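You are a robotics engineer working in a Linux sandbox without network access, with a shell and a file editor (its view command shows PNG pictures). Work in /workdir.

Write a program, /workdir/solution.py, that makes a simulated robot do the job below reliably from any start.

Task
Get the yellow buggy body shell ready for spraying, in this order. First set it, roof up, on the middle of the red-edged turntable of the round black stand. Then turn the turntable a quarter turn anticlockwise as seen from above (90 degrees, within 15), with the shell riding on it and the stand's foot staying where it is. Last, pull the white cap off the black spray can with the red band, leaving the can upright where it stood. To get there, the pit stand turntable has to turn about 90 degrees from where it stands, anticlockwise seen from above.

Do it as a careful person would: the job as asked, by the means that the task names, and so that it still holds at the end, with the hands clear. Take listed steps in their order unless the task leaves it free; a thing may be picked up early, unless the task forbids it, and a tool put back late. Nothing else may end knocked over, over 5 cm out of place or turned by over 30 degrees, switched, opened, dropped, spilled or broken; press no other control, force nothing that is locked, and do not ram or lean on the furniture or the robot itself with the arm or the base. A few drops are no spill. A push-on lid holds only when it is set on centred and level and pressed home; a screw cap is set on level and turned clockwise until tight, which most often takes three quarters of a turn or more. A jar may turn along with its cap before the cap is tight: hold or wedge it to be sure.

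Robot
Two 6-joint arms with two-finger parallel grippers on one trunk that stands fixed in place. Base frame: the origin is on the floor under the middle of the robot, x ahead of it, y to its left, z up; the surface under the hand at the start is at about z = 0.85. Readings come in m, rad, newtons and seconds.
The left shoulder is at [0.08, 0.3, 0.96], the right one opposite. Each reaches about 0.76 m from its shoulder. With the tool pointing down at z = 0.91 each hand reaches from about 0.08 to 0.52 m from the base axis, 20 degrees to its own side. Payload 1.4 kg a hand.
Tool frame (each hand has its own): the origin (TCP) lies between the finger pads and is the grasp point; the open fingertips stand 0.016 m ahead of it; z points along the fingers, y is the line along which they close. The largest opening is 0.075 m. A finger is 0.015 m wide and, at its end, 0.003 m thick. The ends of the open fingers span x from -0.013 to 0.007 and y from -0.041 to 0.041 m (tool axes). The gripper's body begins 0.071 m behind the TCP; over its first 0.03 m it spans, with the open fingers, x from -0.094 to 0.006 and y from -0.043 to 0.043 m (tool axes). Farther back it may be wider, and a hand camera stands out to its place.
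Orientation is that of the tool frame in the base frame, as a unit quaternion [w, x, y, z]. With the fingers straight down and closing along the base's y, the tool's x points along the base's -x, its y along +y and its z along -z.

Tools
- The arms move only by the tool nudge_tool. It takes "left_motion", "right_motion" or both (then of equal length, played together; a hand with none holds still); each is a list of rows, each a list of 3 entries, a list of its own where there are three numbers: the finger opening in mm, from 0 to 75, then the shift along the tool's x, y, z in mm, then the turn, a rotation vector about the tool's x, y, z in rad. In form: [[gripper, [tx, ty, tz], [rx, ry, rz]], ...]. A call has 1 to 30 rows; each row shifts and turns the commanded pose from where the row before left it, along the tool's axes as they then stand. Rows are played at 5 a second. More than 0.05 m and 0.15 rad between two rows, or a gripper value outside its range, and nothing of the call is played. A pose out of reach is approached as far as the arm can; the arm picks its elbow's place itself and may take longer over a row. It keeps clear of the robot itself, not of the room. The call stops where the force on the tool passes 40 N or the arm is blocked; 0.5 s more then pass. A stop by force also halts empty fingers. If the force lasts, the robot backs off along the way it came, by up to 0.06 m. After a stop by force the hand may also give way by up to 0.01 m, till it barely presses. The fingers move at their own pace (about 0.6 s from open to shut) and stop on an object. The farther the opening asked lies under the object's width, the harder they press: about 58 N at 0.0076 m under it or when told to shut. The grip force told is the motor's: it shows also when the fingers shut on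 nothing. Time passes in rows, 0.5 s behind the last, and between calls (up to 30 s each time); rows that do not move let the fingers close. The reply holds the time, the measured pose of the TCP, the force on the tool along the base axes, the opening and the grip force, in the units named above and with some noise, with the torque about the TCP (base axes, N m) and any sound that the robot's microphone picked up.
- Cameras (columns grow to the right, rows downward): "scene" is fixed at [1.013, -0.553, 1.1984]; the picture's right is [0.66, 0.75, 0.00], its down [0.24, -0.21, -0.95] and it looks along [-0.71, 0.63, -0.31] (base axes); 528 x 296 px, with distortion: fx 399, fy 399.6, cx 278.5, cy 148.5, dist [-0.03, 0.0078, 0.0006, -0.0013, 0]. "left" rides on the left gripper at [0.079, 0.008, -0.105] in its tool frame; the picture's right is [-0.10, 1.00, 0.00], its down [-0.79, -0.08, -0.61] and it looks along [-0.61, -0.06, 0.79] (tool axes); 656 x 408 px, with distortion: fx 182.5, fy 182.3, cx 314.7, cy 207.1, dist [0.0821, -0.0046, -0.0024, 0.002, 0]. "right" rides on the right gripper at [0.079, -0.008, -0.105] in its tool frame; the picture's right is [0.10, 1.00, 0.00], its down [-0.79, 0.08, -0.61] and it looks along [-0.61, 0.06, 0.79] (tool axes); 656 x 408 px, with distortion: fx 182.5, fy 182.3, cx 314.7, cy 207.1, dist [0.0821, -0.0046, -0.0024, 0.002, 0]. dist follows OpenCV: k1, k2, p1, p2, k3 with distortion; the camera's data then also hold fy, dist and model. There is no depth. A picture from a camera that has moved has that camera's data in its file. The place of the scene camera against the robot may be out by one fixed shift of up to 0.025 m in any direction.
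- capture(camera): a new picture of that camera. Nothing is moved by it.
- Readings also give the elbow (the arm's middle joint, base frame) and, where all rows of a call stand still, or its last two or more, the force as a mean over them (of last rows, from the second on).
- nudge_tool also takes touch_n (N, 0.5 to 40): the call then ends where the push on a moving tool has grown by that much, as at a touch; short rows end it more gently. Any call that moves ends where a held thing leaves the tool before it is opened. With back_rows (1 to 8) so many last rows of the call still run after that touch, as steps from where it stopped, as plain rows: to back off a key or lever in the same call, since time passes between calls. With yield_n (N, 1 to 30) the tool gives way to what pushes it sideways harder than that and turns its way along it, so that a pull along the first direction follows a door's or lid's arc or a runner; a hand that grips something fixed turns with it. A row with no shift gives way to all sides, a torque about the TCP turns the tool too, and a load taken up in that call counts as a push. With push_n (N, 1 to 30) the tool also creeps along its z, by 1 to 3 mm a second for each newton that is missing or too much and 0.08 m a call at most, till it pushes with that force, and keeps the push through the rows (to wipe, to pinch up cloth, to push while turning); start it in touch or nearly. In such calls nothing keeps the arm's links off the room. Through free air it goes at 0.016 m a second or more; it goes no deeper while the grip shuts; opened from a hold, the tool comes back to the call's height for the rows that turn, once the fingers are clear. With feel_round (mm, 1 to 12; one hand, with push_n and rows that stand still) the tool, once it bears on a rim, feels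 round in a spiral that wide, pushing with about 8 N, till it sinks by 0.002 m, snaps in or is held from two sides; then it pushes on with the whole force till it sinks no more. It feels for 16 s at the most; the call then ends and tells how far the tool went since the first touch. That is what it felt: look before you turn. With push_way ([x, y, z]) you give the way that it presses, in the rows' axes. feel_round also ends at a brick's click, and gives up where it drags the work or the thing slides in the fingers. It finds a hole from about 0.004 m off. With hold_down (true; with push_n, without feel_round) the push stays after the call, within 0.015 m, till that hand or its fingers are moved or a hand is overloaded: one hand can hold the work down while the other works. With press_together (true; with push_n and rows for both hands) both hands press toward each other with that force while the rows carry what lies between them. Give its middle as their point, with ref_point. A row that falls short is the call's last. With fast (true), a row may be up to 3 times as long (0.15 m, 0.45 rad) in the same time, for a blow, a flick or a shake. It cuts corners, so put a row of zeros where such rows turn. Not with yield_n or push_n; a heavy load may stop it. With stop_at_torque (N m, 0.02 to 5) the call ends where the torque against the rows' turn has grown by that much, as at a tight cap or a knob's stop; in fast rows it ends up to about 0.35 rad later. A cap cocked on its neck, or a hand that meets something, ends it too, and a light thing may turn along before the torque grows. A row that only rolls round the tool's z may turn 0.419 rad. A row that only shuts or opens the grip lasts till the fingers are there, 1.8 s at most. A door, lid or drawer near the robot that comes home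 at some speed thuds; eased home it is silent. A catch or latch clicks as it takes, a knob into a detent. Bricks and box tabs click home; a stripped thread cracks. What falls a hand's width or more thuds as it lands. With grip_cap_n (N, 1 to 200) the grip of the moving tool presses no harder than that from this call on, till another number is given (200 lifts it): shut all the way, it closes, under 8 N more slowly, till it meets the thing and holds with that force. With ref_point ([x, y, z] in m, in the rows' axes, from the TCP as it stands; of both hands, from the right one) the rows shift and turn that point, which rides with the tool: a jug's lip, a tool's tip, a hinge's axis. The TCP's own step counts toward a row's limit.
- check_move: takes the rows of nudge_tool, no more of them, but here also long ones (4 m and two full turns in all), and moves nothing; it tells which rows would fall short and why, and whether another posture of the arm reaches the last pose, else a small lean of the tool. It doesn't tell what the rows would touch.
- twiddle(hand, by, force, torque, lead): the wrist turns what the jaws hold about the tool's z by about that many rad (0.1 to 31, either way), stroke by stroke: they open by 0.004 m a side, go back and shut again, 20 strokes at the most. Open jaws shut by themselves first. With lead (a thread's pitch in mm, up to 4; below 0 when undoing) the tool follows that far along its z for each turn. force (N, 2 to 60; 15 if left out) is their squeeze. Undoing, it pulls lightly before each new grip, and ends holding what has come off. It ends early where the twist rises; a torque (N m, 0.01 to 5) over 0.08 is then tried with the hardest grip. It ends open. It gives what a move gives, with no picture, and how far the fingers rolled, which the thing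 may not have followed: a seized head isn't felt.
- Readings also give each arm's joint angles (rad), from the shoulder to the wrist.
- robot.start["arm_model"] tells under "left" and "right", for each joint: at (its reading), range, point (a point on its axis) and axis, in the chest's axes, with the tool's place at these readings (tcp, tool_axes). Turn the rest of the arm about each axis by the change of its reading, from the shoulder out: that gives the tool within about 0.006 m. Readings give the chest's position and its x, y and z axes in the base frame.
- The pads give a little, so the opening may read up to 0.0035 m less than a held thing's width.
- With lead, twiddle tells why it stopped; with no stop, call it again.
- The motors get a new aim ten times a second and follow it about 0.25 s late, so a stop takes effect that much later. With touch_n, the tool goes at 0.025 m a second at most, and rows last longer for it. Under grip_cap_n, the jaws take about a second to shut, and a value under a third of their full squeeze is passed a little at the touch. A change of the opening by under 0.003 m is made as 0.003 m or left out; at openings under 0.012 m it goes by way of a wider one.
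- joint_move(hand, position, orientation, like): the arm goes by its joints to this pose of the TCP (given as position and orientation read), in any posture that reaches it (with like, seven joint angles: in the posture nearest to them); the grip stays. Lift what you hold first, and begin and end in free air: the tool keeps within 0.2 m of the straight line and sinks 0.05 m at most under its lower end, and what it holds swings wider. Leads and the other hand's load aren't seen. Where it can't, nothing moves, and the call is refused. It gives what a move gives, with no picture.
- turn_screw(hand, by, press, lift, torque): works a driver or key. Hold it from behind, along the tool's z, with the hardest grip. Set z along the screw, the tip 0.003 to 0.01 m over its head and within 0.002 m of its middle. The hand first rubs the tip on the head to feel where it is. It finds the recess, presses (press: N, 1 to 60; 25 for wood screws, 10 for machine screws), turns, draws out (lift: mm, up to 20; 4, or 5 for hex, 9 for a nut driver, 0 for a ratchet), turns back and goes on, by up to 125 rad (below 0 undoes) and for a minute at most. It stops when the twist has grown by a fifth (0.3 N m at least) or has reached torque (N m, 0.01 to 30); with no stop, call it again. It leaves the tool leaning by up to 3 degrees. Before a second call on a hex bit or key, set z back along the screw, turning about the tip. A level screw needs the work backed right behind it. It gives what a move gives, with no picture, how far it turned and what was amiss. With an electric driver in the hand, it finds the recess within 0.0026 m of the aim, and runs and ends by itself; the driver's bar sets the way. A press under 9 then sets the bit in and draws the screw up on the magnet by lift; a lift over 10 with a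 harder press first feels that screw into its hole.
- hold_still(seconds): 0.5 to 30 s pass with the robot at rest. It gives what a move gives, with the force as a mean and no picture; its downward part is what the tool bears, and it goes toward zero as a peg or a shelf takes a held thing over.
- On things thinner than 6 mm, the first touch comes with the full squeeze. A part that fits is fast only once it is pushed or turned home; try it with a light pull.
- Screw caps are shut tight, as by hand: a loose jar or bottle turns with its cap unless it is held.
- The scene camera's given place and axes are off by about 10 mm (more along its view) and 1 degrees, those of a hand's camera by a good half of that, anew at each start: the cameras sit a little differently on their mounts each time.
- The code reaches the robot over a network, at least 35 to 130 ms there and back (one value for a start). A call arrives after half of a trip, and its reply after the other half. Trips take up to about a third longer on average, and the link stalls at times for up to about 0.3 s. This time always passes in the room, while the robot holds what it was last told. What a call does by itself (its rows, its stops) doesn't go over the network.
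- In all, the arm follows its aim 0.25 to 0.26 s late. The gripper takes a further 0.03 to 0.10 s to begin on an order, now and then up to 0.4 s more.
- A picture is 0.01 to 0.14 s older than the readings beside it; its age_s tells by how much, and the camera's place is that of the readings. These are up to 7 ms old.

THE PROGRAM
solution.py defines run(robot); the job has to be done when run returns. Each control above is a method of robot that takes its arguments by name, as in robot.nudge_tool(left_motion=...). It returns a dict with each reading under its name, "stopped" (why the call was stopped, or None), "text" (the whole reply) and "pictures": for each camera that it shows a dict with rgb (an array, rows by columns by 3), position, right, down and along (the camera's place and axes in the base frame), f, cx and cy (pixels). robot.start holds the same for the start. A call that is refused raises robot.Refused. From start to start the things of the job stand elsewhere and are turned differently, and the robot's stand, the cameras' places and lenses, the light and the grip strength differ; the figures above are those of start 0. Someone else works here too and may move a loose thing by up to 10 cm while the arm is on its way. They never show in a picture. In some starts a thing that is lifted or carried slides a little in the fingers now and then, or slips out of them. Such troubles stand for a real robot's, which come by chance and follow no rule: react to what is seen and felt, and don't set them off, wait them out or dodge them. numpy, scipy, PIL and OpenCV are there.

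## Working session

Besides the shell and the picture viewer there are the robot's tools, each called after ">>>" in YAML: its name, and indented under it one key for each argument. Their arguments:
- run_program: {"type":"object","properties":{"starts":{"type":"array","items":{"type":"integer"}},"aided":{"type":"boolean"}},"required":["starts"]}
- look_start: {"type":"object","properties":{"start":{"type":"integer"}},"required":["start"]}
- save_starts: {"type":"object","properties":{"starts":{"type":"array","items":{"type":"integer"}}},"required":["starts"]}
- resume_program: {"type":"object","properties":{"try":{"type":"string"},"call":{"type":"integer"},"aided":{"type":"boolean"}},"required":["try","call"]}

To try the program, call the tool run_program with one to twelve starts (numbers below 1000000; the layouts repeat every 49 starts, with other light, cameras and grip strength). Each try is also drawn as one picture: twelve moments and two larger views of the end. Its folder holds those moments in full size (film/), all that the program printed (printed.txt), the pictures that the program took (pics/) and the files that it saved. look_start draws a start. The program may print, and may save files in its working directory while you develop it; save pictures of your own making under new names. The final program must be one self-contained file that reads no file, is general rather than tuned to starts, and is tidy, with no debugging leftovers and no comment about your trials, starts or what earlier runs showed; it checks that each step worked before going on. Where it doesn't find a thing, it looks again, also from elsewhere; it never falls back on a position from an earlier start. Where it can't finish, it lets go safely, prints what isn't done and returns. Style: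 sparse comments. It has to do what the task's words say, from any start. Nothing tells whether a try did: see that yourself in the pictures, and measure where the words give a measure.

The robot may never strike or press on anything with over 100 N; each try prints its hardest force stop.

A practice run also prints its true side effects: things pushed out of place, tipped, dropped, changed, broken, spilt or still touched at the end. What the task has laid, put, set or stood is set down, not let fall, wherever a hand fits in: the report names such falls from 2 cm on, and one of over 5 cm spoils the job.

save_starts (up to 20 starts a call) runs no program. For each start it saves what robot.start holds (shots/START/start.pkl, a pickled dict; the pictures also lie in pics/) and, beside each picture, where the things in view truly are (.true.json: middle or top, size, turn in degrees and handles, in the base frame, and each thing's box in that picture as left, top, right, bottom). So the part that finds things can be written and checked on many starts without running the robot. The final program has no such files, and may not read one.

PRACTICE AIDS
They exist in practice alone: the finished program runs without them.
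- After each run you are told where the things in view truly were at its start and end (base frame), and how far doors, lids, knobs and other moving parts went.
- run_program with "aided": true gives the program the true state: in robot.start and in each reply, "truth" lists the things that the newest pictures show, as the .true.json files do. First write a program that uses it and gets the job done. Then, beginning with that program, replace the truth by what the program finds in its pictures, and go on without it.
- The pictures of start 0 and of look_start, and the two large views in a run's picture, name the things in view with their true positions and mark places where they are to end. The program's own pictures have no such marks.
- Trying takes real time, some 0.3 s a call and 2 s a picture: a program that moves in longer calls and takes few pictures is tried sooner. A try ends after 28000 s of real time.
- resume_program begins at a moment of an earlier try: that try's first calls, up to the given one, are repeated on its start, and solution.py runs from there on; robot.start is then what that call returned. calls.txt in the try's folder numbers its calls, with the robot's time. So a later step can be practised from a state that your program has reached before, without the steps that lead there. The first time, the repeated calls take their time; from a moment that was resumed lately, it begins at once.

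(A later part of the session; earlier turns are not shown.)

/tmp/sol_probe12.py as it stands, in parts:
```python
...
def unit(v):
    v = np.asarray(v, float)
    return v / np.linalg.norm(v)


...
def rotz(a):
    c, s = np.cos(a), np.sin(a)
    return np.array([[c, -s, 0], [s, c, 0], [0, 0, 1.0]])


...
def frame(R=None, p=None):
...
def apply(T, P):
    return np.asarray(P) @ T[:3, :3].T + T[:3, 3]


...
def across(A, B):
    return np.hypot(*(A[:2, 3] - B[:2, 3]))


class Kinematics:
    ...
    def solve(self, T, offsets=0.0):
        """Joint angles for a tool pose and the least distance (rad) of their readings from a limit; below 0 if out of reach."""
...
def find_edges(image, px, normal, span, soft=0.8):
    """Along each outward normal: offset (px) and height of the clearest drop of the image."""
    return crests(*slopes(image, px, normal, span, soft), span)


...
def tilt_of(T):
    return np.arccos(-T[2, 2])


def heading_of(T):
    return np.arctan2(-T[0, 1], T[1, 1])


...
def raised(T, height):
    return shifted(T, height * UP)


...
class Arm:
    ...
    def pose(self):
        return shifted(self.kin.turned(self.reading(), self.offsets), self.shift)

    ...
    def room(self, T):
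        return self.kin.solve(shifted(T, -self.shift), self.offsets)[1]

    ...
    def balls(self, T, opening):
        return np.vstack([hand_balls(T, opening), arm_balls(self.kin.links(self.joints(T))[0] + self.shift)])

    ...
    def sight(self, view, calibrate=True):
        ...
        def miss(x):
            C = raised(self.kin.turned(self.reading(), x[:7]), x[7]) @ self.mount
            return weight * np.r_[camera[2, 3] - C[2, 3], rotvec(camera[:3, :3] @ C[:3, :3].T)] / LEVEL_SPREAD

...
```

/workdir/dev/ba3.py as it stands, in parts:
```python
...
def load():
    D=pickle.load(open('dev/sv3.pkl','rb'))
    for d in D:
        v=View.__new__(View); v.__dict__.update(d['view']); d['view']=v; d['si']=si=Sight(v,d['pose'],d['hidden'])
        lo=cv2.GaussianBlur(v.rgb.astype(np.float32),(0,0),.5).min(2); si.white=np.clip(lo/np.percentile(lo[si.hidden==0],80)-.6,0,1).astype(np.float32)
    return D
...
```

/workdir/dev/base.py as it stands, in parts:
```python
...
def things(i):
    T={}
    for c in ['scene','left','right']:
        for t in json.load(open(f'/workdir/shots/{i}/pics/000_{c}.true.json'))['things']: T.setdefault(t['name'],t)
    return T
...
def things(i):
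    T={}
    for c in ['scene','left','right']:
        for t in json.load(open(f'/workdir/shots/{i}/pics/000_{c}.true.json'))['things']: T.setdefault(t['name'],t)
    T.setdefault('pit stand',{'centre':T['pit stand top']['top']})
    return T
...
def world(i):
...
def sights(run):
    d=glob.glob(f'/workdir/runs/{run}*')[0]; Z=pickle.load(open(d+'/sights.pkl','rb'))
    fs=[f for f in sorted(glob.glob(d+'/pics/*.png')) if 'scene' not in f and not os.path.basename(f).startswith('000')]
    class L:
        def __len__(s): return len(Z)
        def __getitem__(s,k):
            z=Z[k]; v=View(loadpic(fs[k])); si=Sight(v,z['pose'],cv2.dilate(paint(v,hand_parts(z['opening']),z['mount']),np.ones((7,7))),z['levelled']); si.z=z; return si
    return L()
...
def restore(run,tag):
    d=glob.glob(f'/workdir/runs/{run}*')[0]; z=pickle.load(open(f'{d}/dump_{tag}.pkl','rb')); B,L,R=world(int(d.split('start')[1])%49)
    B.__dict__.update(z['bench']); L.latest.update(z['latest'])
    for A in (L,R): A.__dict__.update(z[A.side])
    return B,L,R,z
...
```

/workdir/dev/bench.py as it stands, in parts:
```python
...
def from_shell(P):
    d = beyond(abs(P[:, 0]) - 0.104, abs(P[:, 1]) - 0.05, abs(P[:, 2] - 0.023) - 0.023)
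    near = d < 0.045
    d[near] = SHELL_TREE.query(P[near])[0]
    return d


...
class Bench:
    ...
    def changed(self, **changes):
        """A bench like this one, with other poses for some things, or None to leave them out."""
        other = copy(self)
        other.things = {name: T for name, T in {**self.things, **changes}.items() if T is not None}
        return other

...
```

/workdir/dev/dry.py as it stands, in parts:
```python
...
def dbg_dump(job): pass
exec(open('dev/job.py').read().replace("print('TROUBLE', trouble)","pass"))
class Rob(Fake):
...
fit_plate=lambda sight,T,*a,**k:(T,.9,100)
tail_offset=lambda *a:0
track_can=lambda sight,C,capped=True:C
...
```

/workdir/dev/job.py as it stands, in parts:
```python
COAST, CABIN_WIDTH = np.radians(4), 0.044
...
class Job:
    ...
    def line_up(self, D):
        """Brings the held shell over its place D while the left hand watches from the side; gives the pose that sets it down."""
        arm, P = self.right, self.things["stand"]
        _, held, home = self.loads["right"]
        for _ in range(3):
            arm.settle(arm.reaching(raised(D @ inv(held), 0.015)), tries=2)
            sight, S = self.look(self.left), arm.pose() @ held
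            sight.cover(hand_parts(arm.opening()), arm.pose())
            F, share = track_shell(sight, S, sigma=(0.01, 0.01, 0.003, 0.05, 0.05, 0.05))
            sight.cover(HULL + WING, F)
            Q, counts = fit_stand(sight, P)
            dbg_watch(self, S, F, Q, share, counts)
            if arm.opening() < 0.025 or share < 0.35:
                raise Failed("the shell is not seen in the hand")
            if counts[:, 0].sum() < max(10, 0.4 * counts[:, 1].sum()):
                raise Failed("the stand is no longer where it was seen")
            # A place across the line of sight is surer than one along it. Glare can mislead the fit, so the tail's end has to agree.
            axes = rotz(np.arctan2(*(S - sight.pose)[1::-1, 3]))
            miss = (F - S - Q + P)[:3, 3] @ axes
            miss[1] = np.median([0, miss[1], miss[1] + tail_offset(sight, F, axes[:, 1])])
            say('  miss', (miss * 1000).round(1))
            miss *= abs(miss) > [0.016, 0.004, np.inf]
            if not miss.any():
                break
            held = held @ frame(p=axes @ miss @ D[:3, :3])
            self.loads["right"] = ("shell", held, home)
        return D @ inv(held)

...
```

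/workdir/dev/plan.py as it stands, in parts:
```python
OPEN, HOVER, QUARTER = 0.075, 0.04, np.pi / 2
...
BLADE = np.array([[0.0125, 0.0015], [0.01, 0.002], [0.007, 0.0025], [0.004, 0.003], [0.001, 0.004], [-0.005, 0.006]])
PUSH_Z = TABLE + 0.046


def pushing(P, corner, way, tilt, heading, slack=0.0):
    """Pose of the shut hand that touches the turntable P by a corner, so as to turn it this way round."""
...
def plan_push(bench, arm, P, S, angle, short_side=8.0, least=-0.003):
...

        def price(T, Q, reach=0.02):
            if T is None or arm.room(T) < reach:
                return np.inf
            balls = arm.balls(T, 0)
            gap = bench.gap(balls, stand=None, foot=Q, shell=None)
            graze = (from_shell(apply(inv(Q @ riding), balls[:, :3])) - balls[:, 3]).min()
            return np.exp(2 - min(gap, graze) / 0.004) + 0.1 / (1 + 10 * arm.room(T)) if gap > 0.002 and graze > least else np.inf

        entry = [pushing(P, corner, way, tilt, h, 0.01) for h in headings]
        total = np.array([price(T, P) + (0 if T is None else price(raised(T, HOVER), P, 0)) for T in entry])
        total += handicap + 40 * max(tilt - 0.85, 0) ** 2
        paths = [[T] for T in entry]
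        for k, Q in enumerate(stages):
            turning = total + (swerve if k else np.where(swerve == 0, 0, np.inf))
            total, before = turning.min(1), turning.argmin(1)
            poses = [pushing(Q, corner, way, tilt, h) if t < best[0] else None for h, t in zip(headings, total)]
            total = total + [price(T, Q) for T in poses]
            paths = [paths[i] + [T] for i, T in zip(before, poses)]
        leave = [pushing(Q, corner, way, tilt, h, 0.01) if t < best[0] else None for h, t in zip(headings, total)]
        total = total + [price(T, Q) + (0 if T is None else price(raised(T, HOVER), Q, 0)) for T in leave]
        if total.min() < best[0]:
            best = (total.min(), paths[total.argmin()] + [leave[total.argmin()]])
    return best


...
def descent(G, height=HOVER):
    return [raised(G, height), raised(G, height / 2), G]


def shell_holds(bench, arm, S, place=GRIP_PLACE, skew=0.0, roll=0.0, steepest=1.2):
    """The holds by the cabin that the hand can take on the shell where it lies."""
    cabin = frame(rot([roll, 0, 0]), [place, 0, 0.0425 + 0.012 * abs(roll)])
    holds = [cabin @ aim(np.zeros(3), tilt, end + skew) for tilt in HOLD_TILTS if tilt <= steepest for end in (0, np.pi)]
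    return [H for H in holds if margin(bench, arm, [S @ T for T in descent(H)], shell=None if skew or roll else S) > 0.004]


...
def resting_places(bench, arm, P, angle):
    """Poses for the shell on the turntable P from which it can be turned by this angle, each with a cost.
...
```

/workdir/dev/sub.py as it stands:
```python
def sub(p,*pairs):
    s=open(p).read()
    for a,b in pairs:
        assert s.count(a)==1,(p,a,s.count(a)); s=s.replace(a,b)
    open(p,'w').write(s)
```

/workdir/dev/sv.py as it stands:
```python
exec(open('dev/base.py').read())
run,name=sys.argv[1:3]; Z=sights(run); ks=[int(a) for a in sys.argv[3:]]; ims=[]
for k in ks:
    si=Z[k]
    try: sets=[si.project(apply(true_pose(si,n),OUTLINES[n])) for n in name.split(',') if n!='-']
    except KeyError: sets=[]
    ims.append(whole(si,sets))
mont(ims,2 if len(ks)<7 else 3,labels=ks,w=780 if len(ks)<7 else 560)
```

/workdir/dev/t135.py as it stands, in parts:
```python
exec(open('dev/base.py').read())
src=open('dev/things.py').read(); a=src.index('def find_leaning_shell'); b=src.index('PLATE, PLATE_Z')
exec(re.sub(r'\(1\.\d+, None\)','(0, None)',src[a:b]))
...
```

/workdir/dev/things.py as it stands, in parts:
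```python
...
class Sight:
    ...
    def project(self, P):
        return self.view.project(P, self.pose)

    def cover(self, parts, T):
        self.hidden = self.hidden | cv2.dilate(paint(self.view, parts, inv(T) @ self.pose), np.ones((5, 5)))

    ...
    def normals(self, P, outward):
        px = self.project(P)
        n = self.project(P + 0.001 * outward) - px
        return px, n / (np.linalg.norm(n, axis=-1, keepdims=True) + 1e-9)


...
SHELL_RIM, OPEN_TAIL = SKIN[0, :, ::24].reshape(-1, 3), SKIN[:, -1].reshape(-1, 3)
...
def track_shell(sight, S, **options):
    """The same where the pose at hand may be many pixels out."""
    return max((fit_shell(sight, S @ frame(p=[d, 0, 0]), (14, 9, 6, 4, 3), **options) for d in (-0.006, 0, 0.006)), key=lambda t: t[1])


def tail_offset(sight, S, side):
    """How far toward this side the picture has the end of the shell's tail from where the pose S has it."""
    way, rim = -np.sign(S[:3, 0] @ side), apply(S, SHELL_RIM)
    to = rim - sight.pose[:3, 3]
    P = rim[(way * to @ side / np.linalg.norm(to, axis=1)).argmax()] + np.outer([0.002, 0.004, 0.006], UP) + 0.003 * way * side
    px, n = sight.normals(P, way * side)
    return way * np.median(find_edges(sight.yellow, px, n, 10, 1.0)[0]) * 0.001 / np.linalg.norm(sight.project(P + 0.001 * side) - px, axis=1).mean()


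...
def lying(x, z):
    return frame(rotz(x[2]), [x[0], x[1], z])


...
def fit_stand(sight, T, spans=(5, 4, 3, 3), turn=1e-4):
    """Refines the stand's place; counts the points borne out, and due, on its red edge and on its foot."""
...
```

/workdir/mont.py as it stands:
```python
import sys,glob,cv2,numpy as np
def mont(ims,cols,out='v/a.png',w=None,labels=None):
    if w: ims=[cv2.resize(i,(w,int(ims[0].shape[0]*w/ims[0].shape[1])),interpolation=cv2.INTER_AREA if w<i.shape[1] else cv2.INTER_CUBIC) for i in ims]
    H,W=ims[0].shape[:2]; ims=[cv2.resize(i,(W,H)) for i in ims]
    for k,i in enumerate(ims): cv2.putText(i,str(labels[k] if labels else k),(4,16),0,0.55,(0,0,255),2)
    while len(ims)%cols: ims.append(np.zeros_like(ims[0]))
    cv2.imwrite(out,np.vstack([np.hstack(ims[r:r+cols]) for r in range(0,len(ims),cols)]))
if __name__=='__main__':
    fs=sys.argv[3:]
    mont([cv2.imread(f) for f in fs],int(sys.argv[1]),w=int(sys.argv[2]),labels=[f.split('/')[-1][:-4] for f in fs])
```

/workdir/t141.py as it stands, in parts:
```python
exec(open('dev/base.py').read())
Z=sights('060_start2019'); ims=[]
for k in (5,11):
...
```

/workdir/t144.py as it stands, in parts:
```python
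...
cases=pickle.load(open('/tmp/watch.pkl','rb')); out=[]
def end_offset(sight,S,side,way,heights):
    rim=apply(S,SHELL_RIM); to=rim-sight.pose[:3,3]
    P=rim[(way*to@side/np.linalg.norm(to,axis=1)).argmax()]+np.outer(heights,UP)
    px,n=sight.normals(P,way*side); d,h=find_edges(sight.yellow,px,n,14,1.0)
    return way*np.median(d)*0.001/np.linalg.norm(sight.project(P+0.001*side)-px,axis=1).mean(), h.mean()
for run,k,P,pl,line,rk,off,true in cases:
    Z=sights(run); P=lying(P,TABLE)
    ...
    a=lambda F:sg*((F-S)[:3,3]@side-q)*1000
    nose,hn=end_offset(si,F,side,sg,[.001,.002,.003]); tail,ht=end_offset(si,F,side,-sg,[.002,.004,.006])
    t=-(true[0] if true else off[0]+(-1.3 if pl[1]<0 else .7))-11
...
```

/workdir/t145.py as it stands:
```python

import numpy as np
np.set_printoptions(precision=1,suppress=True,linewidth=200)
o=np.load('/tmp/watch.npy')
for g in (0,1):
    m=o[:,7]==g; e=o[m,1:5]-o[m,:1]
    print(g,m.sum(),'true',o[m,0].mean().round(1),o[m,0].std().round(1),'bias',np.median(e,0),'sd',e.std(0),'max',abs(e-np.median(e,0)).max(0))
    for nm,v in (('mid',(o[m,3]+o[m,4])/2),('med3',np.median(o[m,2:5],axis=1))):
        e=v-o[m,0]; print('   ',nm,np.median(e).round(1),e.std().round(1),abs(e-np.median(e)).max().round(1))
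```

View /workdir/v/a.png

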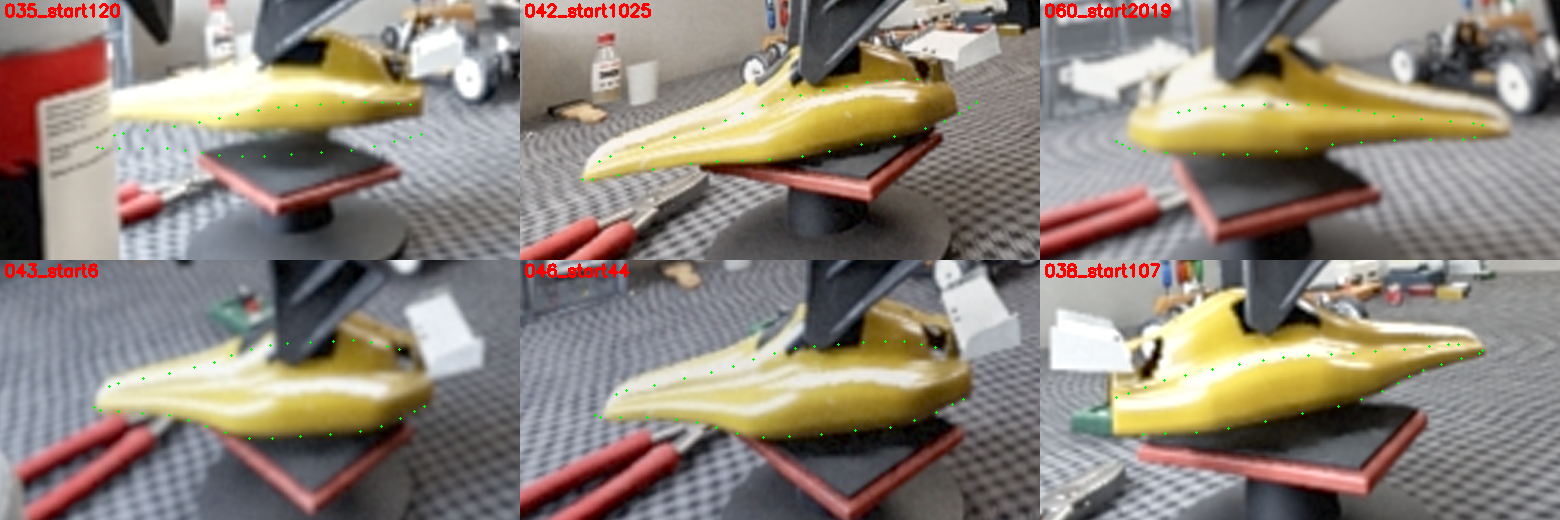

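```bash
cd /workdir && export OMP_NUM_THREADS=1 && cat > t146.py <<'EOF'
exec(open('dev/base.py').read())
rows=[]; seq=[]
for d in sorted(glob.glob('runs/0[3-6]*_start*')):
    if not os.path.exists(d+'/log.txt') or not os.path.exists(d+'/sights.pkl'): continue
    Z=pickle.load(open(d+'/sights.pkl','rb')); i=int(d.split('start')[1])%49; C=np.array(things(i)['red spray paint can']['centre'][:2]); s=[]
    for l in open(d+'/log.txt'):
        if l.startswith(('=====  the cap','===== the cap','SHIFT','took')): break
        m=re.match(r'#(\d+) look (\w+)',l)
        if m: k=int(m[1]); side=m[2]
        m=re.match(r'  spot can \[\s*(\S+)\s+(\S+)',l)
        if m and k<len(Z):
            p=np.array([float(m[1]),float(m[2])]); eye=Z[k]['pose'][:2,3]; u=unit(p-eye); e=p-C
            rows.append([np.linalg.norm(p-eye),e@u*1000,(u[0]*e[1]-u[1]*e[0])*1000,side=='left']); s.append((p,eye,side))
    if s: seq.append((d,C,s))
r=np.array(rows)
for lo,hi in ((0,.2),(.2,.25),(.25,.3),(.3,.35),(.35,.4),(.4,.5),(.5,1)):
    m=(r[:,0]>=lo)&(r[:,0]<hi)
    if m.any(): print(lo,hi,m.sum(),'along',r[m,1].mean().round(1),r[m,1].std().round(1),abs(r[m,1]).max().round(1),'across',r[m,2].mean().round(1),r[m,2].std().round(1),abs(r[m,2]).max().round(1))
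for name,f in (('raw',lambda d:1),('cut',lambda d:d<.3),('soft',lambda d:min(1,(.22/d)**2)),('soft3',lambda d:min(1,(.25/d)**3))):
    E=[]
    for d,C,s in seq:
        x=None
        for n,(p,eye,side) in enumerate(s):
            if x is not None:
                u=unit(p-eye); a=(p-x)@u
                if abs(a)<0.035: p=p-(1-f(np.linalg.norm(p-eye)))*a*u
            x=p
            if n>=2: E.append(np.linalg.norm(x-C)*1000)
    print(name,len(E),np.percentile(E,[50,90,97,100]).round(1))
EOF
python t146.py
```

```text
0 0.2 16 along 4.1 1.5 5.6 across 1.5 0.9 2.2
0.2 0.25 11 along 0.1 7.1 15.3 across -2.3 1.1 3.8
0.25 0.3 28 along 1.5 2.9 11.8 across 0.4 3.0 6.8
0.3 0.35 49 along 2.9 6.4 35.1 across -0.4 2.6 6.9
0.35 0.4 38 along -0.1 7.6 34.8 across -0.8 2.9 9.9
0.4 0.5 80 along 1.2 10.6 59.0 across -0.2 3.1 11.8
0.5 1 53 along 1.7 11.4 63.4 across 2.1 3.0 7.4
raw 109 [ 4.5 13.3 31.9 63.7]
cut 109 [ 3.3  7.1 15.5 63.7]
soft 109 [ 3.3 10.6 15.3 63.7]
soft3 109 [ 3.4 10.3 15.2 63.7]
```

```bash
cd /workdir && export OMP_NUM_THREADS=1 && cat >> t146.py <<'EOF'
for k,base,drift in ((.1,.004,.003),(.15,.004,.003),(.15,.004,.002),(.2,.004,.002)):
    E=[];E1=[];rep=0
    for d,C,s in seq:
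        x=None
        for n,(p,eye,side) in enumerate(s):
            to=p-eye; N=base**2*np.eye(2)+np.outer(to,to)*(to@to)*k**2
            if x is not None and (p-x)@np.linalg.solve(V+N,p-x)<25:
                G=V@np.linalg.inv(V+N); x=x+G@(p-x); V=V-G@V+drift**2*np.eye(2)
            else: rep+=x is not None; x,V=p,N
            (E if n>=2 else E1 if n==1 else []).append(np.linalg.norm(x-C)*1000)
            if k==.15 and drift==.002 and n>=1 and np.linalg.norm(x-C)>.012: print('   ',d,n,[((a-C)*1000).round() for a,_,_ in s[:n+1]])
    print(k,base,drift,np.percentile(E,[50,90,97,100]).round(1),np.percentile(E1,[50,90,97,100]).round(1),rep)
EOF
python t146.py | tail -n +12 | cut -c1-250; sed -n 54,112p dev/bench.py
```

```text
0.1 0.004 0.003 [ 3.   7.3 10.3 16.6] [ 3.   7.  10.3 29.3] 0
0.15 0.004 0.003 [ 3.4  6.9 12.3 17.7] [ 3.2  8.2 17.  29. ] 0
    runs/042_start1013 1 [array([-0.,  4.]), array([ 4., -1.])]
    runs/047_start85 1 [array([-8., -1.]), array([4., 1.])]
    runs/047_start85 2 [array([-8., -1.]), array([4., 1.]), array([6., 1.])]
    runs/059_start85 1 [array([-8., -1.]), array([4., 1.])]
    runs/059_start85 2 [array([-8., -1.]), array([4., 1.]), array([6., 1.])]
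    runs/060_start2013 1 [array([-2.,  4.]), array([14., 32.])]
    runs/060_start2013 2 [array([-2.,  4.]), array([14., 32.]), array([0., 2.])]
    runs/060_start2013 3 [array([-2.,  4.]), array([14., 32.]), array([0., 2.]), array([1., 3.])]
0.15 0.004 0.002 [ 3.5  6.6 12.5 17.8] [ 3.2  8.2 17.  29. ] 0
0.2 0.004 0.002 [ 3.5  6.2 13.4 22.3] [ 3.4  8.4 23.1 28.5] 0
class Bench:
    """What is known of the bench: the poses of the things on it and where its mat lies bare."""

    def __init__(self):
        self.things, self.eyes = {}, {}
        self.bare = np.zeros(CELLS.shape[:2], bool)
        self.left_end = 0.3
        self.doubt, self.random = 0, np.random.default_rng(0)

    def whim(self):
        """A random cost that makes plans come out differently after a failure."""
        return self.doubt * self.random.random()

    def changed(self, **changes):
        """A bench like this one, with other poses for some things, or None to leave them out."""
        other = copy(self)
        other.things = {name: T for name, T in {**self.things, **changes}.items() if T is not None}
        return other

    def note(self, sight, keep=True):
        if sight.levelled:
            self.left_end = MAT_Y[sight.bare.any(0)].max(initial=self.left_end)
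            self.bare |= keep & (sight.bare > 0)

    def front(self):
        return MAT_X[self.bare.any(1)].min(initial=1)

    def footprint(self, name, margin, shadow=False):
        """Cells of the mat under a thing, with a margin; and those that it hid from the last look at it."""
        P = apply(self.things[name], OUTLINES[name])
        if shadow:
            eye = self.eyes[name]
            P = np.vstack([P, P + (P - eye) * np.minimum((P[:, 2:] - TABLE) / np.maximum(eye[2] - P[:, 2:], 1e-3), 0.4)])
        mask = cv2.fillConvexPoly(np.zeros(self.bare.shape, np.uint8), cv2.convexHull(on_map(P).round().astype(np.int32)), 1)
        return cv2.distanceTransform(1 - mask, cv2.DIST_L2, 3) * CELL <= margin

    def free_depth(self, *lifted):
        """Gives a function for how deep points lie within free mat; the places of the lifted things count as free."""
        free = self.bare.copy()
        for name in lifted:
            free |= self.footprint(name, 0.016, shadow=name == "shell")
        for name in self.things.keys() - set(lifted):
            free &= ~self.footprint(name, 0)
        free = cv2.morphologyEx(free.astype(np.uint8), cv2.MORPH_CLOSE, np.ones((3, 3)))
        depth = cv2.distanceTransform(np.pad(free[1:-1, 1:-1], 1), cv2.DIST_L2, 3) * CELL
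        return lambda P: sample(depth, on_map(P))

    def things_gap(self, balls, **changes):
        """Least distance of the balls from the things."""
        return min([(SHAPES[name](apply(inv(T), balls[:, :3])) - balls[:, 3]).min()
                    for name, T in self.changed(**changes).things.items()], default=1.0)

    def gap(self, balls, **changes):
        """The same with the bench top, and with the wall and the window's sill beyond the bench's left end."""
        y, z = self.left_end - balls[:, 1], balls[:, 2]
        bounds = np.min([z - TABLE, y + WALL_SPACE, beyond(y + SILL_SPACE, SILL_Z - z)], axis=0)
        return min((bounds - balls[:, 3]).min(), self.things_gap(balls, **changes))
```

```bash
cd /workdir && export OMP_NUM_THREADS=1 && cat > t147.py <<'EOF'
exec(open('dev/base.py').read())
B,L,R,z=restore('060_start2019',2)
S,P=B.things['shell'],B.things['stand']; print(S,yaw(P),B.things.keys())
print('holds',[np.degrees([tilt_of(H),heading_of(H)]).round() for H in shell_holds(B,R,S)])
for tilt in HOLD_TILTS:
    for end in (0,np.pi):
        H=frame(p=[GRIP_PLACE,0,0.0425])@aim(np.zeros(3),tilt,end)
        path=[S@T for T in descent(H)]
        print(tilt,round(end),round(min(map(R.room,path)),3),round(min(B.gap(R.balls(T,OPEN),shell=S) for T in path),4),end=' | ')
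    print()
for b in (B,B.changed(can=None)):
    for arm in (R,L): print(arm.side,[(round(c,1),round(np.degrees(yaw(D)))) for c,D in resting_places(b,arm,P,QUARTER)])
EOF
python t147.py
```

```text
[[ 0.9581  0.2102 -0.1945  0.5656]
 [-0.2864  0.7105 -0.6428 -0.072 ]
 [ 0.0031  0.6716  0.7409  0.8816]
 [ 0.      0.      0.      1.    ]] 1.4858985623788101 dict_keys(['can', 'stand', 'shell', 'cap'])
holds [array([ 9., -0.]), array([14., -0.]), array([49., -0.]), array([53., -0.]), array([56., -0.])]
0.15 0 0.743 0.0066 | 0.15 3 -0.653 0.0069 | 
0.25 0 0.906 0.0051 | 0.25 3 -0.761 0.0068 | 
0.35 0 1.046 0.0038 | 0.35 3 -0.876 0.0071 | 
0.45 0 1.162 0.0026 | 0.45 3 -0.995 0.0071 | 
0.55 0 1.242 0.0017 | 0.55 3 -1.113 0.0074 | 
0.65 0 1.191 0.0017 | 0.65 3 -0.997 0.008 | 
0.75 0 1.106 0.0031 | 0.75 3 -0.883 0.0087 | 
0.85 0 1.032 0.0058 | 0.85 3 -1.02 0.0093 | 
0.92 0 0.986 0.0051 | 0.92 3 -1.145 0.0099 | 
0.98 0 0.951 0.0043 | 0.98 3 -1.248 0.0106 | 
1.04 0 0.919 0.0038 | 1.04 3 -1.348 0.0113 | 
1.09 0 0.896 0.0038 | 1.09 3 -1.428 0.0119 | 
1.15 0 0.871 0.0038 | 1.15 3 -1.52 0.0073 | 
1.2 0 0.823 0.0039 | 1.2 3 -1.594 0.0044 | 
right [(np.float64(17.3), 125), (np.float64(14.6), 135), (np.float64(17.0), 145)]
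left []
right [(np.float64(14.9), 125), (np.float64(14.0), 135), (np.float64(17.0), 145)]
left []
```

```bash
cd /workdir && export OMP_NUM_THREADS=1 && cat > t148.py <<'EOF'
exec(open('dev/base.py').read())
out=[]
for d in sorted(glob.glob('runs/0[3-6]*_start*')):
    if not os.path.exists(d+'/log.txt') or not os.path.exists(d+'/sights.pkl'): continue
    T={}; want=False; run=os.path.basename(d); Z=None
    for l in open(d+'/log.txt'):
        m=re.match(r'#(\d+) look (\w+)',l)
        if m:
            k=int(m[1]); side=m[2]
            if want and 'shell' in T and 'stand' in T:
                Z=Z or sights(run)
                try: si=Z[k]; assert si.z['side']==side
                except Exception: break
                S,P=T['shell'],T['stand']; F,share=track_shell(si,S); s2=copy(si); s2.cover(HULL+WING,F); Q,c=fit_stand(s2,P,(10,7,5,3,3))
                ax=rotz(np.arctan2(*(P-si.pose)[1::-1,3])); a=((F-S)[:3,3]@ax*1000); b=((Q-P)[:3,3]@ax*1000)
                out.append([share,*a[:2],*b[:2],c[:,0].sum(),c[:,1].sum(),c[1,0]]); print(run,k,side,round(share,2),a.round(1),round(np.degrees(yaw(inv(S)@F)),1),b.round(1),c.tolist(),flush=True)
            want=False
        m=re.match(r'  spot (stand|shell) \[\s*(\S+)\s+(\S+)\s+(\S+?)\s*\] (\S+)',l)
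        if m and side=='right': T[m[1]]=lying([float(m[2]),float(m[3]),np.radians(float(m[5]))],TABLE if m[1]=='stand' else float(m[4]))
        if l.startswith('push '): want=True
o=np.array(out); print(len(o)); print(np.percentile(o,[0,5,50,95,100],axis=0).round(2))
EOF
python t148.py | sed 's/_start/_/' | awk 'NR%2==0 || /^ ?\[/' | cut -c1-130
```

```text
035_108 13 right 0.7 [-1.6  5.1  0.6] 0.9 [-1.8  5.4 -0.3] [[6, 17], [15, 18]]
035_116 9 right 0.37 [-0.4 -4.5  0.3] 1.7 [3.2 1.4 0.2] [[8, 14], [6, 6]]
035_125 9 right 0.75 [-2.9  3.9 -0.5] 1.5 [-5.3  4.5 -0.1] [[10, 24], [17, 18]]
036_133 16 right 0.52 [-2.2  1.1  0.4] 0.9 [-0.1  2.6  0.1] [[10, 19], [16, 18]]
036_139 19 right 0.69 [-0.3  3.4  0.9] 0.4 [-1.2  4.  -0.2] [[7, 20], [15, 18]]
038_105 9 right 0.78 [ 4.1  6.  -1.1] -2.0 [-2.7  2.9 -0.2] [[10, 25], [16, 18]]
038_111 9 right 0.5 [-5.8  1.9 -0.1] -0.8 [-3.2  2.9 -0.1] [[8, 18], [17, 18]]
042_1007 9 right 0.67 [ 0.3  3.2 -0.5] 1.5 [-1.8  3.3 -0.1] [[8, 23], [14, 17]]
042_1019 17 right 0.74 [-2.2  1.7 -0.7] 2.3 [-3.9  2.9 -0.1] [[8, 19], [14, 18]]
042_1031 9 right 0.68 [ 0.6  0.8 -0.2] 1.8 [-1.3  1.2 -0. ] [[12, 23], [13, 18]]
042_1043 14 right 0.83 [-8.5 -0.8  1.7] -1.1 [-2.5  4.  -0.1] [[3, 16], [15, 17]]
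042_1061 9 right 0.6 [-2.1  0.3  0.2] -0.1 [-0.7  0.7 -0.1] [[11, 19], [15, 18]]
042_1073 10 right 0.42 [-1.3  0.8  0.2] 1.4 [-0.1  4.3 -0.2] [[6, 15], [16, 18]]
060_2010 9 right 0.72 [ 1.2  2.9 -0.2] 0.1 [-0.8  3.2  0.1] [[13, 23], [15, 18]]
060_2012 21 right 0.64 [ 3.5  7.3 -0. ] -0.5 [-1.9  4.  -0.3] [[6, 18], [17, 18]]
060_2014 9 right 0.7 [ 3.7  7.6 -0.5] 0.7 [-0.4  4.1 -0.5] [[8, 16], [15, 17]]
060_2017 12 right 0.53 [-18.2  -2.1  -1.8] 1.6 [-1.7  2.5 -0. ] [[1, 4], [0, 17]]
060_2019 12 right 0.64 [-2.5  3.7  0.5] -0.4 [-1.1  5.7 -0.3] [[9, 18], [16, 18]]
37
[[  0.37 -18.18  -4.46  -5.26   0.03   1.    20.     0.  ]
 [  0.42  -7.41  -2.21  -4.05   1.07  14.8   25.8   11.6 ]
 [  0.69  -0.34   2.81  -2.     2.75  25.    39.    16.  ]
 [  0.81   3.55   7.67  -0.     4.71  28.    43.    17.  ]
 [  0.83   4.09   7.89   3.18   5.66  30.    43.    17.  ]]
```

```bash
cd /workdir && export OMP_NUM_THREADS=1 && python dev/sv.py 060_start2017 - 12 9 && grep -v "^#" runs/060_start2017/log.txt | sed -n '/turntable is not turned/,$p' | cut -c1-140 | head -70
```

```text
===== the turntable is not turned 112.0
REST 90.3
costs 6.23557675426286 7.800750799985266 True
push right [ 52. -21. -21. -21. -21.  -6.   9.  24.  24.  24.]
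  push err [-1.  -0.1 -3.4] F [-1.6 -0.5  0.8] finger at 140.5
  push err [0.6 0.4 0.3] F [9.2 9.3 0.5] finger at 152.4
  push err [ 0.1 -1.1 -0.1] F [-3.7 -2.3 -0.9] finger at 164.2
  push err [-0.3  0.4  0.8] F [ 5.2  5.1 -0.8] finger at 178.7
  push err [-0.3 -0.2  1.1] F [ 0.4 -0.4  0.2] finger at -166.8
  push err [-0.6 -0.6 -2.8] F [ 0.7  0.  -1.3] finger at -152.3
  push err [-0.3 -1.1  3.1] F [-0.4  0.5 -0.3] finger at -140.4
  spot shell [ 0.6284 -0.0541  0.902 ] -43.8 
counts [[3, 13], [14, 18]] dyaw 0.0 match 0.94 305
  spot stand [ 0.6205 -0.0484  0.85  ] 87.9 
  spot can MISS
OFFSET [-9.7 -1.4]
REST 1.9
===== the cap is not off the can 147.2
  spot can [0.5984 0.1641 0.851 ] 0.0 
  spot can [0.6024 0.1511 0.8501] -0.0 
holds [-70.  51.  86.]
  spot can [0.6023 0.1592 0.85  ] 0.0 
track [ 3.8 -4.9] lean [ 1.6 -0.9]
  spot can [0.6047 0.1635 0.85  ] 0.0 
track [2.4 4.3] lean [1.1 0. ]
  spot can [0.6034 0.1634 0.85  ] 0.0 
track [-1.3 -0.1] lean [0.8 0.2]
  spot can [0.5971 0.1779 0.85  ] 0.0 
track [-1.4 13.8] lean [-0.2  0. ]
  spot can [0.5964 0.1793 0.85  ] 0.0 
track [-0.6  1.5] lean [-0.3 -0.7]
took left t 185.2 p [0.5964 0.1813 0.9644] lead [-0.5  0.4 -4. ] F [0.8 0.8 1.2] op 0.0654 
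took right t 194.5 p [0.6031 0.165  1.0308] lead [-0.3  0.1 -2. ] F [1.7 1.8 1.7] op 0.0648 
   SEND left 197.1 lead [-22.9  -0.9 -75.5] 0.282 | 
press left t 197.1 p [0.5978 0.1668 0.9602] lead [-22.9  -0.9 -75.5] F [-1.1 -1.  11.3] op 0.0654 
   SEND right 199.1 lead [ 0.8  1.7 46.5] 0.118 | 
pull 0 False right t 199.1 p [0.6038 0.1645 1.0322] lead [ 0.8  1.7 46.5] F [-7.1 -6.2 -4.6] op 0.0648 
   SEND right 200.4 lead [-0.7  3.1 46.1] 0.12 | 
pull 0.08 False right t 200.4 p [0.6053 0.1631 1.0327] lead [-0.7  3.1 46.1] F [-8.4 -6.2 -5.4] op 0.0646 
   SEND right 202.2 lead [-3.9 -0.  19.9] 0.043 | heard: pop
pull -0.08 True right t 202.2 p [0.6086 0.1662 1.0584] lead [-3.9 -0.  19.9] F [4.1 2.1 0.3] op 0.0646 
cap up right t 206.9 p [0.5619 0.1067 1.0612] lead [-9.  -3.6 25.2] F [14.3 12.  -1.6] op 0.0648 
cap down right t 218.4 p [ 0.551  -0.1739  0.8797] lead [-0.9 -0.9  6.8] F [ 3.4  1.3 -3.2] op 0.065 
  back 0.003 [ 2.2  3.3 -4.3]
  back 0.007 [ 1.1  1.8 -8.1]
  back 0.012 [  3.1  -0.2 -10.4]
  back 0.018 [  3.8  -0.2 -17.4]
  back 0.025 [  1.8   0.6 -26.6]
  back 0.035 [ -0.3   3.  -36.7]
  back 0.05 [ -1.8   0.6 -49.1]
  back 0.08 [  0.1   2.3 -80.5]
===== the can is not seen upright at its place 233.6
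  spot can [0.5773 0.1521 0.851 ] 0.0 
===== the shell is not seen in place at the end 243.6
  spot shell [ 0.6275 -0.0552  0.902 ] -43.9 
counts [[2, 9], [14, 17]] dyaw -0.0 match 0.92 370
  spot stand [ 0.6196 -0.0494  0.85  ] 87.9 
  spot can [0.583  0.1491 0.8515] 0.0 
OFFSET [-9.7 -1.3]
```

View /workdir/v/a.png

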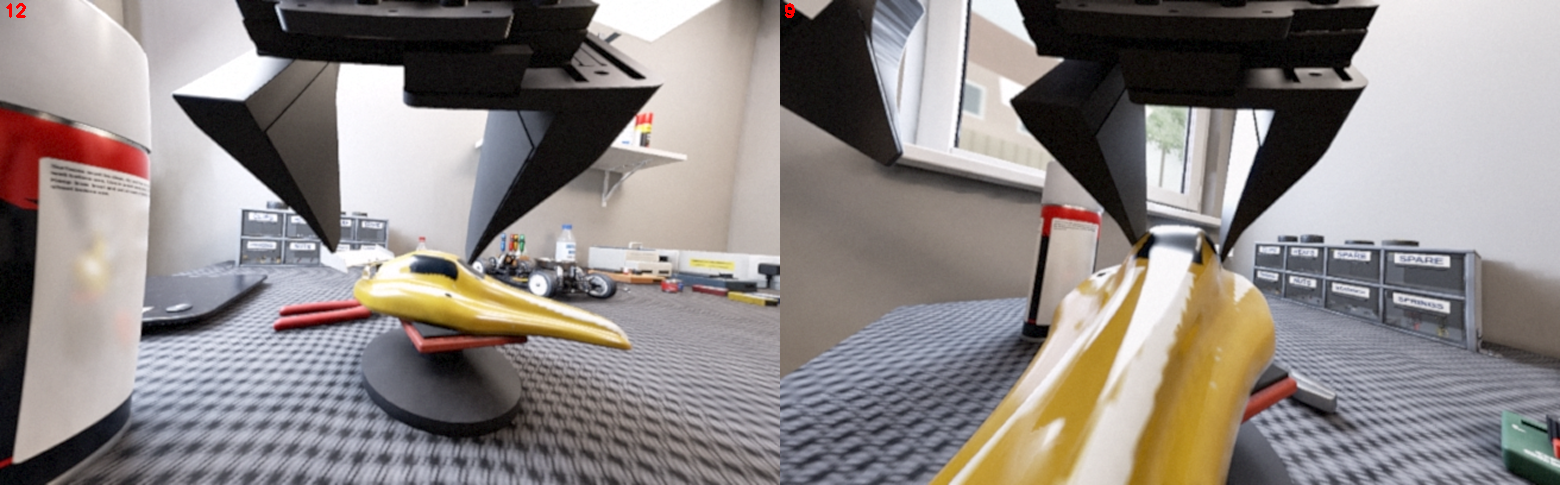

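```bash
cd /workdir && export OMP_NUM_THREADS=1 && grep -h "^#1[0-3] " runs/060_start2017/log.txt | cut -c1-150; for d in runs/060_start*; do echo -n "$(basename $d) "; grep -hE "^(holds|took right|cap up|pull.*True)" $d/log.txt | sed -E 's/right t [0-9.]+ p \[ ?[0-9.]+ +-?[0-9.]+ +([0-9.]+) *\] lead (\[[^]]*\]).*/\1 \2/' | tr '\n' ' ' | tr -s ' '; echo; done; cat > t149.py <<'EOF'
exec(open('dev/base.py').read())
Z=sights('060_start2017'); si=Z[12]
L=open('runs/060_start2017/log.txt').read(); print(L[L.index('#11 look'):L.index('#12 look')])
EOF
python t149.py
```

```text
#10 look left lev True area 0.039 True miss [-0.4  0.2  0.3  0.3] dq [-0.8  0.6  0.1 -1.7 -0.8 -3.4] [-10.   -2.4  -1.3]
#11 look right lev True area 0.046 True miss [-3.2 -0.3 -0.3 -0.5] dq [-0.8  0.3 -0.  -0.8 -3.   4.3] [-5.7 -5.8  0.4]
#12 look right lev False area 0.038 False miss [ 7.6  0.7 -1.8  0.6] dq [ 0.1  0.   0.  -0.8 -2.6  5. ] [ -1.7 -12.2  -0. ]
#13 look right lev True area 0.056 True miss [-4.5 -0.2 -0.4 -0.5] dq [-0.5  0.3 -0.  -1.  -2.7  4.6] [-4.9 -8.6  0.2]
060_start2009 holds [-61. 65. 74.] took 1.0326 [ 2.1 -0.9 -6.8] pull 0.08 True 1.0694 [ 1.1 -1.3 10.6] cap up 1.0947 [-0.7 -3.5 9.5] 
060_start2010 holds [-59. 63. 86.] took 1.031 [ 2.7 0.6 -6.5] pull -0.08 True 1.0659 [-2.2 0.9 13.1] cap up 1.0787 [ 1. -1.1 7.9] 
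060_start2011 holds [-52. 71. 69.] took 1.0312 [ 1.8 0.6 -6.1] pull 0.08 True 1.0611 [ 1.1 0.8 17.3] cap up 1.1039 [-1.5 -1.3 6.5] 
060_start2012 holds [-57. 67. 86.] took 1.0313 [ 1.6 1.3 -8.5] pull 0 True 1.0511 [-2.1 0.1 27.8] cap up 1.0612 [ -0.3 -10.2 25.9] 
060_start2013 holds [-57. 66. 69.] took 1.0309 [-1. 1.5 -5.3] pull -0.08 True 1.0683 [-1.4 -0.1 10.6] cap up 1.1011 [ 1.6 -3.9 8.8] 
060_start2014 holds [-66. 65. 57.] took 1.0338 [ 1.3 2.6 -2.2] pull 0.08 True 1.069 [ 2.4 -0.7 9.7] cap up 1.1233 [-3.4 -2.7 3. ] 
060_start2016 holds [-59. 59. 74.] took 1.0316 [-1. 2.7 -8.2] pull 0.08 True 1.0616 [ 0.3 -0.6 17.5] cap up 1.096 [-1.1 -1.3 7.1] 
060_start2017 holds [-70. 51. 86.] took 1.0308 [-0.3 0.1 -2. ] pull -0.08 True 1.0584 [-3.9 -0. 19.9] cap up 1.0612 [-9. -3.6 25.2] 
060_start2018 holds [-46. 86. 74.] took 1.032 [ 4.9 2.8 -8.4] pull 0 True 1.0708 [4. 2.6 8.7] cap up 1.0943 [6.4 0.6 9. ] 
060_start2019 holds [-64. 72. 63.] took 1.0325 [ 0.2 2. -2.9] pull 0.08 True 1.0683 [ 2.2 0.4 10.1] cap up 1.1126 [-2.2 -2.6 6. ] 
060_start2020 holds [-62. 53. 74.] took 1.0318 [-0.2 1.7 -7. ] pull 0.08 True 1.0589 [ 0.1 0.2 20.5] cap up 1.0952 [-2.1 -1.6 7.9] 
#11 look right lev True area 0.046 True miss [-3.2 -0.3 -0.3 -0.5] dq [-0.8  0.3 -0.  -0.8 -3.   4.3] [-5.7 -5.8  0.4]
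  spot shell [ 0.6124 -0.0551  0.902 ] -132.2 
counts [[5, 12], [16, 16]] dyaw -0.6 match 0.91 388
  spot stand [ 0.6181 -0.0478  0.85  ] -0.5 
  spot can MISS
OFFSET [-9.2 -0.7]
===== the turntable is not turned 112.0
REST 90.3
costs 6.23557675426286 7.800750799985266 True
push right [ 52. -21. -21. -21. -21.  -6.   9.  24.  24.  24.]
```

```bash
cd /workdir && export OMP_NUM_THREADS=1 && cp dev/job.py dev/job_c13.py && cp dev/plan.py dev/plan_c13.py && cp dev/things.py dev/things_c13.py && cat > e1.py <<'EOF'
import sys; sys.path.insert(0,'dev')
from sub import sub
sub('dev/things.py',
('''def tail_offset(sight, S, side):
    """How far toward this side the picture has the end of the shell's tail from where the pose S has it."""
    way, rim = -np.sign(S[:3, 0] @ side), apply(S, SHELL_RIM)
    to = rim - sight.pose[:3, 3]
    P = rim[(way * to @ side / np.linalg.norm(to, axis=1)).argmax()] + np.outer([0.002, 0.004, 0.006], UP) + 0.003 * way * side
    px, n = sight.normals(P, way * side)
    return way * np.median(find_edges(sight.yellow, px, n, 10, 1.0)[0]) * 0.001 / np.linalg.norm(sight.project(P + 0.001 * side) - px, axis=1).mean()
''','''def end_offset(sight, S, side):
    """How much farther toward this side the picture has the shell's end than the pose S has it."""
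    rim = apply(S, SHELL_RIM)
    to = rim - sight.pose[:3, 3]
    P = rim[(to @ side / np.linalg.norm(to, axis=1)).argmax()] + np.outer([0.0015, 0.003, 0.0045], UP)
    px, n = sight.normals(P, side)
    d, height = find_edges(sight.yellow, px, n, 14, 1.0)
    return (height.mean() > 0.15) * np.median(d) * 0.001 / np.linalg.norm(sight.project(P + 0.001 * side) - px, axis=1).mean()
'''))
sub('dev/plan.py',
('''        def price(T, Q, reach=0.02):
            if T is None or arm.room(T) < reach:
                return np.inf
            balls = arm.balls(T, 0)
            gap = bench.gap(balls, stand=None, foot=Q, shell=None)
            graze = (from_shell(apply(inv(Q @ riding), balls[:, :3])) - balls[:, 3]).min()
            return np.exp(2 - min(gap, graze) / 0.004) + 0.1 / (1 + 10 * arm.room(T)) if gap > 0.002 and graze > least else np.inf

        entry = [pushing(P, corner, way, tilt, h, 0.01) for h in headings]
        total = np.array([price(T, P) + (0 if T is None else price(raised(T, HOVER), P, 0)) for T in entry])
''','''        def price(T, Q, heights=(0,)):
            if T is None or arm.room(T) < 0.02 or arm.room(raised(T, heights[-1])) < 0:
                return np.inf
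            balls = arm.balls(T, 0)
            balls = np.vstack([balls + [0, 0, h, 0] for h in heights])
            gap = bench.gap(balls, stand=None, foot=Q, shell=None)
            graze = (from_shell(apply(inv(Q @ riding), balls[:, :3])) - balls[:, 3]).min() - 0.007 * (len(heights) > 1)
            return np.exp(2 - min(gap, graze) / 0.004) + 0.1 / (1 + 10 * arm.room(T)) if gap > 0.002 and graze > least else np.inf

        entry = [pushing(P, corner, way, tilt, h, 0.01) for h in headings]
        total = np.array([price(T, P, PASSING) for T in entry])
'''),
('''price(T, Q) + (0 if T is None else price(raised(T, HOVER), Q, 0)) for T in leave]''','''price(T, Q, PASSING) for T in leave]'''),
('''PUSH_Z = TABLE + 0.046
''','''PUSH_Z, COAST, POOR_PUSH = TABLE + 0.046, np.radians(4), 35
PASSING = (0, 0.008, 0.016, 0.026, HOVER)  # heights at which the hand passes the shell on its way down to a push and up from it
'''))
sub('dev/job.py',
('''            # A place across the line of sight is surer than one along it. Glare can mislead the fit, so the tail's end has to agree.
''','''            # A place across the line of sight is surer than one along it. Glare can mislead the fit, so the shell's ends have a vote.
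'''),
('''            miss[1] = np.median([0, miss[1], miss[1] + tail_offset(sight, F, axes[:, 1])])
''','''            miss[1] += np.median([0, end_offset(sight, F, axes[:, 1]), -end_offset(sight, F, -axes[:, 1])])
'''))
EOF
python e1.py && sed -i 's/^tail_offset=/end_offset=/' dev/dry.py && python - <<'EOF'
s=open('t144.py').read()
s=s[:s.index('def end_offset')]+s[s.index('for run,k'):]
s=s.replace("nose,hn=end_offset(si,F,side,sg,[.001,.002,.003]); tail,ht=end_offset(si,F,side,-sg,[.002,.004,.006])","F=F3; nose=sg*end_offset(si,F,sg*side); tail=-sg*end_offset(si,F,-sg*side); hn=ht=0")
open('t144.py','w').write(s)
EOF
(python t144.py > /tmp/t144.txt; python t145.py) & cat > t150.py <<'EOF'
exec(open('dev/base.py').read())
for i in range(49):
    B,L,R=world(i); P=B.things['stand']; t=time.time()
    f=lambda b,arm:' '.join(f'{round(np.degrees(yaw(D)))}:{c:.0f}' for c,D in resting_places(b,arm,P,QUARTER) if round(np.degrees(yaw(D))) in (40,50,60,-140,-130,-120))
    if i%3==1 or across(P,B.things['can'])<.16: print(i,(P[:2,3]*100).round(),((B.things['can']-P)[:2,3]*100).round(),'R',f(B,R),'| L',f(B,L),round(time.time()-t,1),flush=True)
EOF
python t150.py; wait
```

```text
1 [62. -5.] [-3. 24.] R 40:11 50:10 60:12 -140:11 -130:9 -120:12 | L 40:12 50:10 60:13 -140:13 -130:11 2.9
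4 [57. -5.] [-6. 21.] R 40:11 50:10 60:12 -140:11 -130:9 -120:12 | L 40:12 50:10 60:12 -140:12 -130:10 -120:13 3.5
7 [57. -5.] [ 4. 30.] R 40:11 50:10 60:12 -140:11 -130:9 -120:12 | L 40:12 50:10 60:12 -140:12 -130:10 -120:13 3.6
10 [57. -5.] [-7. 14.] R 40:13 50:11 60:13 -140:11 -130:10 -120:12 | L 40:13 50:11 60:14 -140:12 -130:10 -120:14 3.2
13 [52. -5.] [ 3. 31.] R 40:11 50:10 60:12 -140:11 -130:9 -120:12 | L 40:11 50:10 60:12 -140:11 -130:10 -120:12 3.9
16 [57.  0.] [-13.  26.] R 40:11 50:10 60:12 -140:11 -130:9 -120:12 | L 40:11 50:10 60:12 -140:11 -130:10 -120:12 3.5
17 [57. -5.] [-6. 13.] R  | L  0.0
19 [57. -5.] [ 2. 13.] R  | L  0.1
21 [57. -5.] [-7. 13.] R -140:15 -130:14 -120:17 | L -140:17 -130:14 -120:17 1.3
22 [62.  0.] [-10.  16.] R 40:12 50:10 60:12 -140:11 -130:10 -120:12 | L 40:12 50:10 60:12 -140:12 -130:10 -120:13 2.4
25 [57. -5.] [ 5. 29.] R 40:11 50:10 60:12 -140:11 -130:9 -120:12 | L 40:12 50:10 60:12 -140:12 -130:10 -120:13 3.6
0 42 true -2.6 3.8 bias [ 0.5  0.5  0.3 -1.2] sd [3.8 3.8 3.2 3.2] max [11.4 11.4 10.3  9.4]
    mid -0.7 2.3 5.1
    med3 0.3 2.1 5.9
1 17 true -0.3 3.3 bias [-1.6 -1.6 -2.  -3.5] sd [1.9 1.9 7.3 5.2] max [ 4.   4.  25.6 13.1]
    mid -1.2 4.1 11.8
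    med3 -2.2 1.7 3.0
28 [57. -5.] [-13.  17.] R 40:12 50:10 60:12 -140:11 -130:10 -120:12 | L 40:12 50:10 60:12 -140:12 -130:10 -120:13 3.3
29 [57. -5.] [ 3. 15.] R -140:11 -130:10 -120:12 | L -140:12 -130:10 -120:13 1.8
31 [57.  0.] [-9. 25.] R 40:11 50:10 60:12 -140:11 -130:9 -120:12 | L 40:11 50:10 60:12 -140:11 -130:10 -120:12 3.4
34 [ 62. -10.] [-8. 26.] R 40:11 50:9 60:12 -140:11 -130:9 -120:11 | L 40:13 50:11 60:14 -140:16 2.6
35 [62. -5.] [-3. 13.] R  | L  0.2
37 [57. -5.] [-9. 29.] R 40:11 50:10 60:12 -140:11 -130:9 -120:12 | L 40:12 50:10 60:12 -140:12 -130:10 -120:13 3.6
40 [ 62. -10.] [ 1. 20.] R 40:11 50:9 60:12 -140:11 -130:9 -120:11 | L 40:13 50:11 60:14 -140:16 2.7
41 [ 62. -10.] [-4. 14.] R -140:12 -130:11 -120:13 | L -140:17 1.4
43 [ 62. -10.] [-8. 21.] R 40:11 50:9 60:12 -140:11 -130:9 -120:11 | L 40:13 50:11 60:14 -140:16 2.8
46 [62. -5.] [-12.  17.] R 40:11 50:10 60:12 -140:11 -130:10 -120:12 | L 40:12 50:10 60:13 -140:13 -130:11 2.5
```

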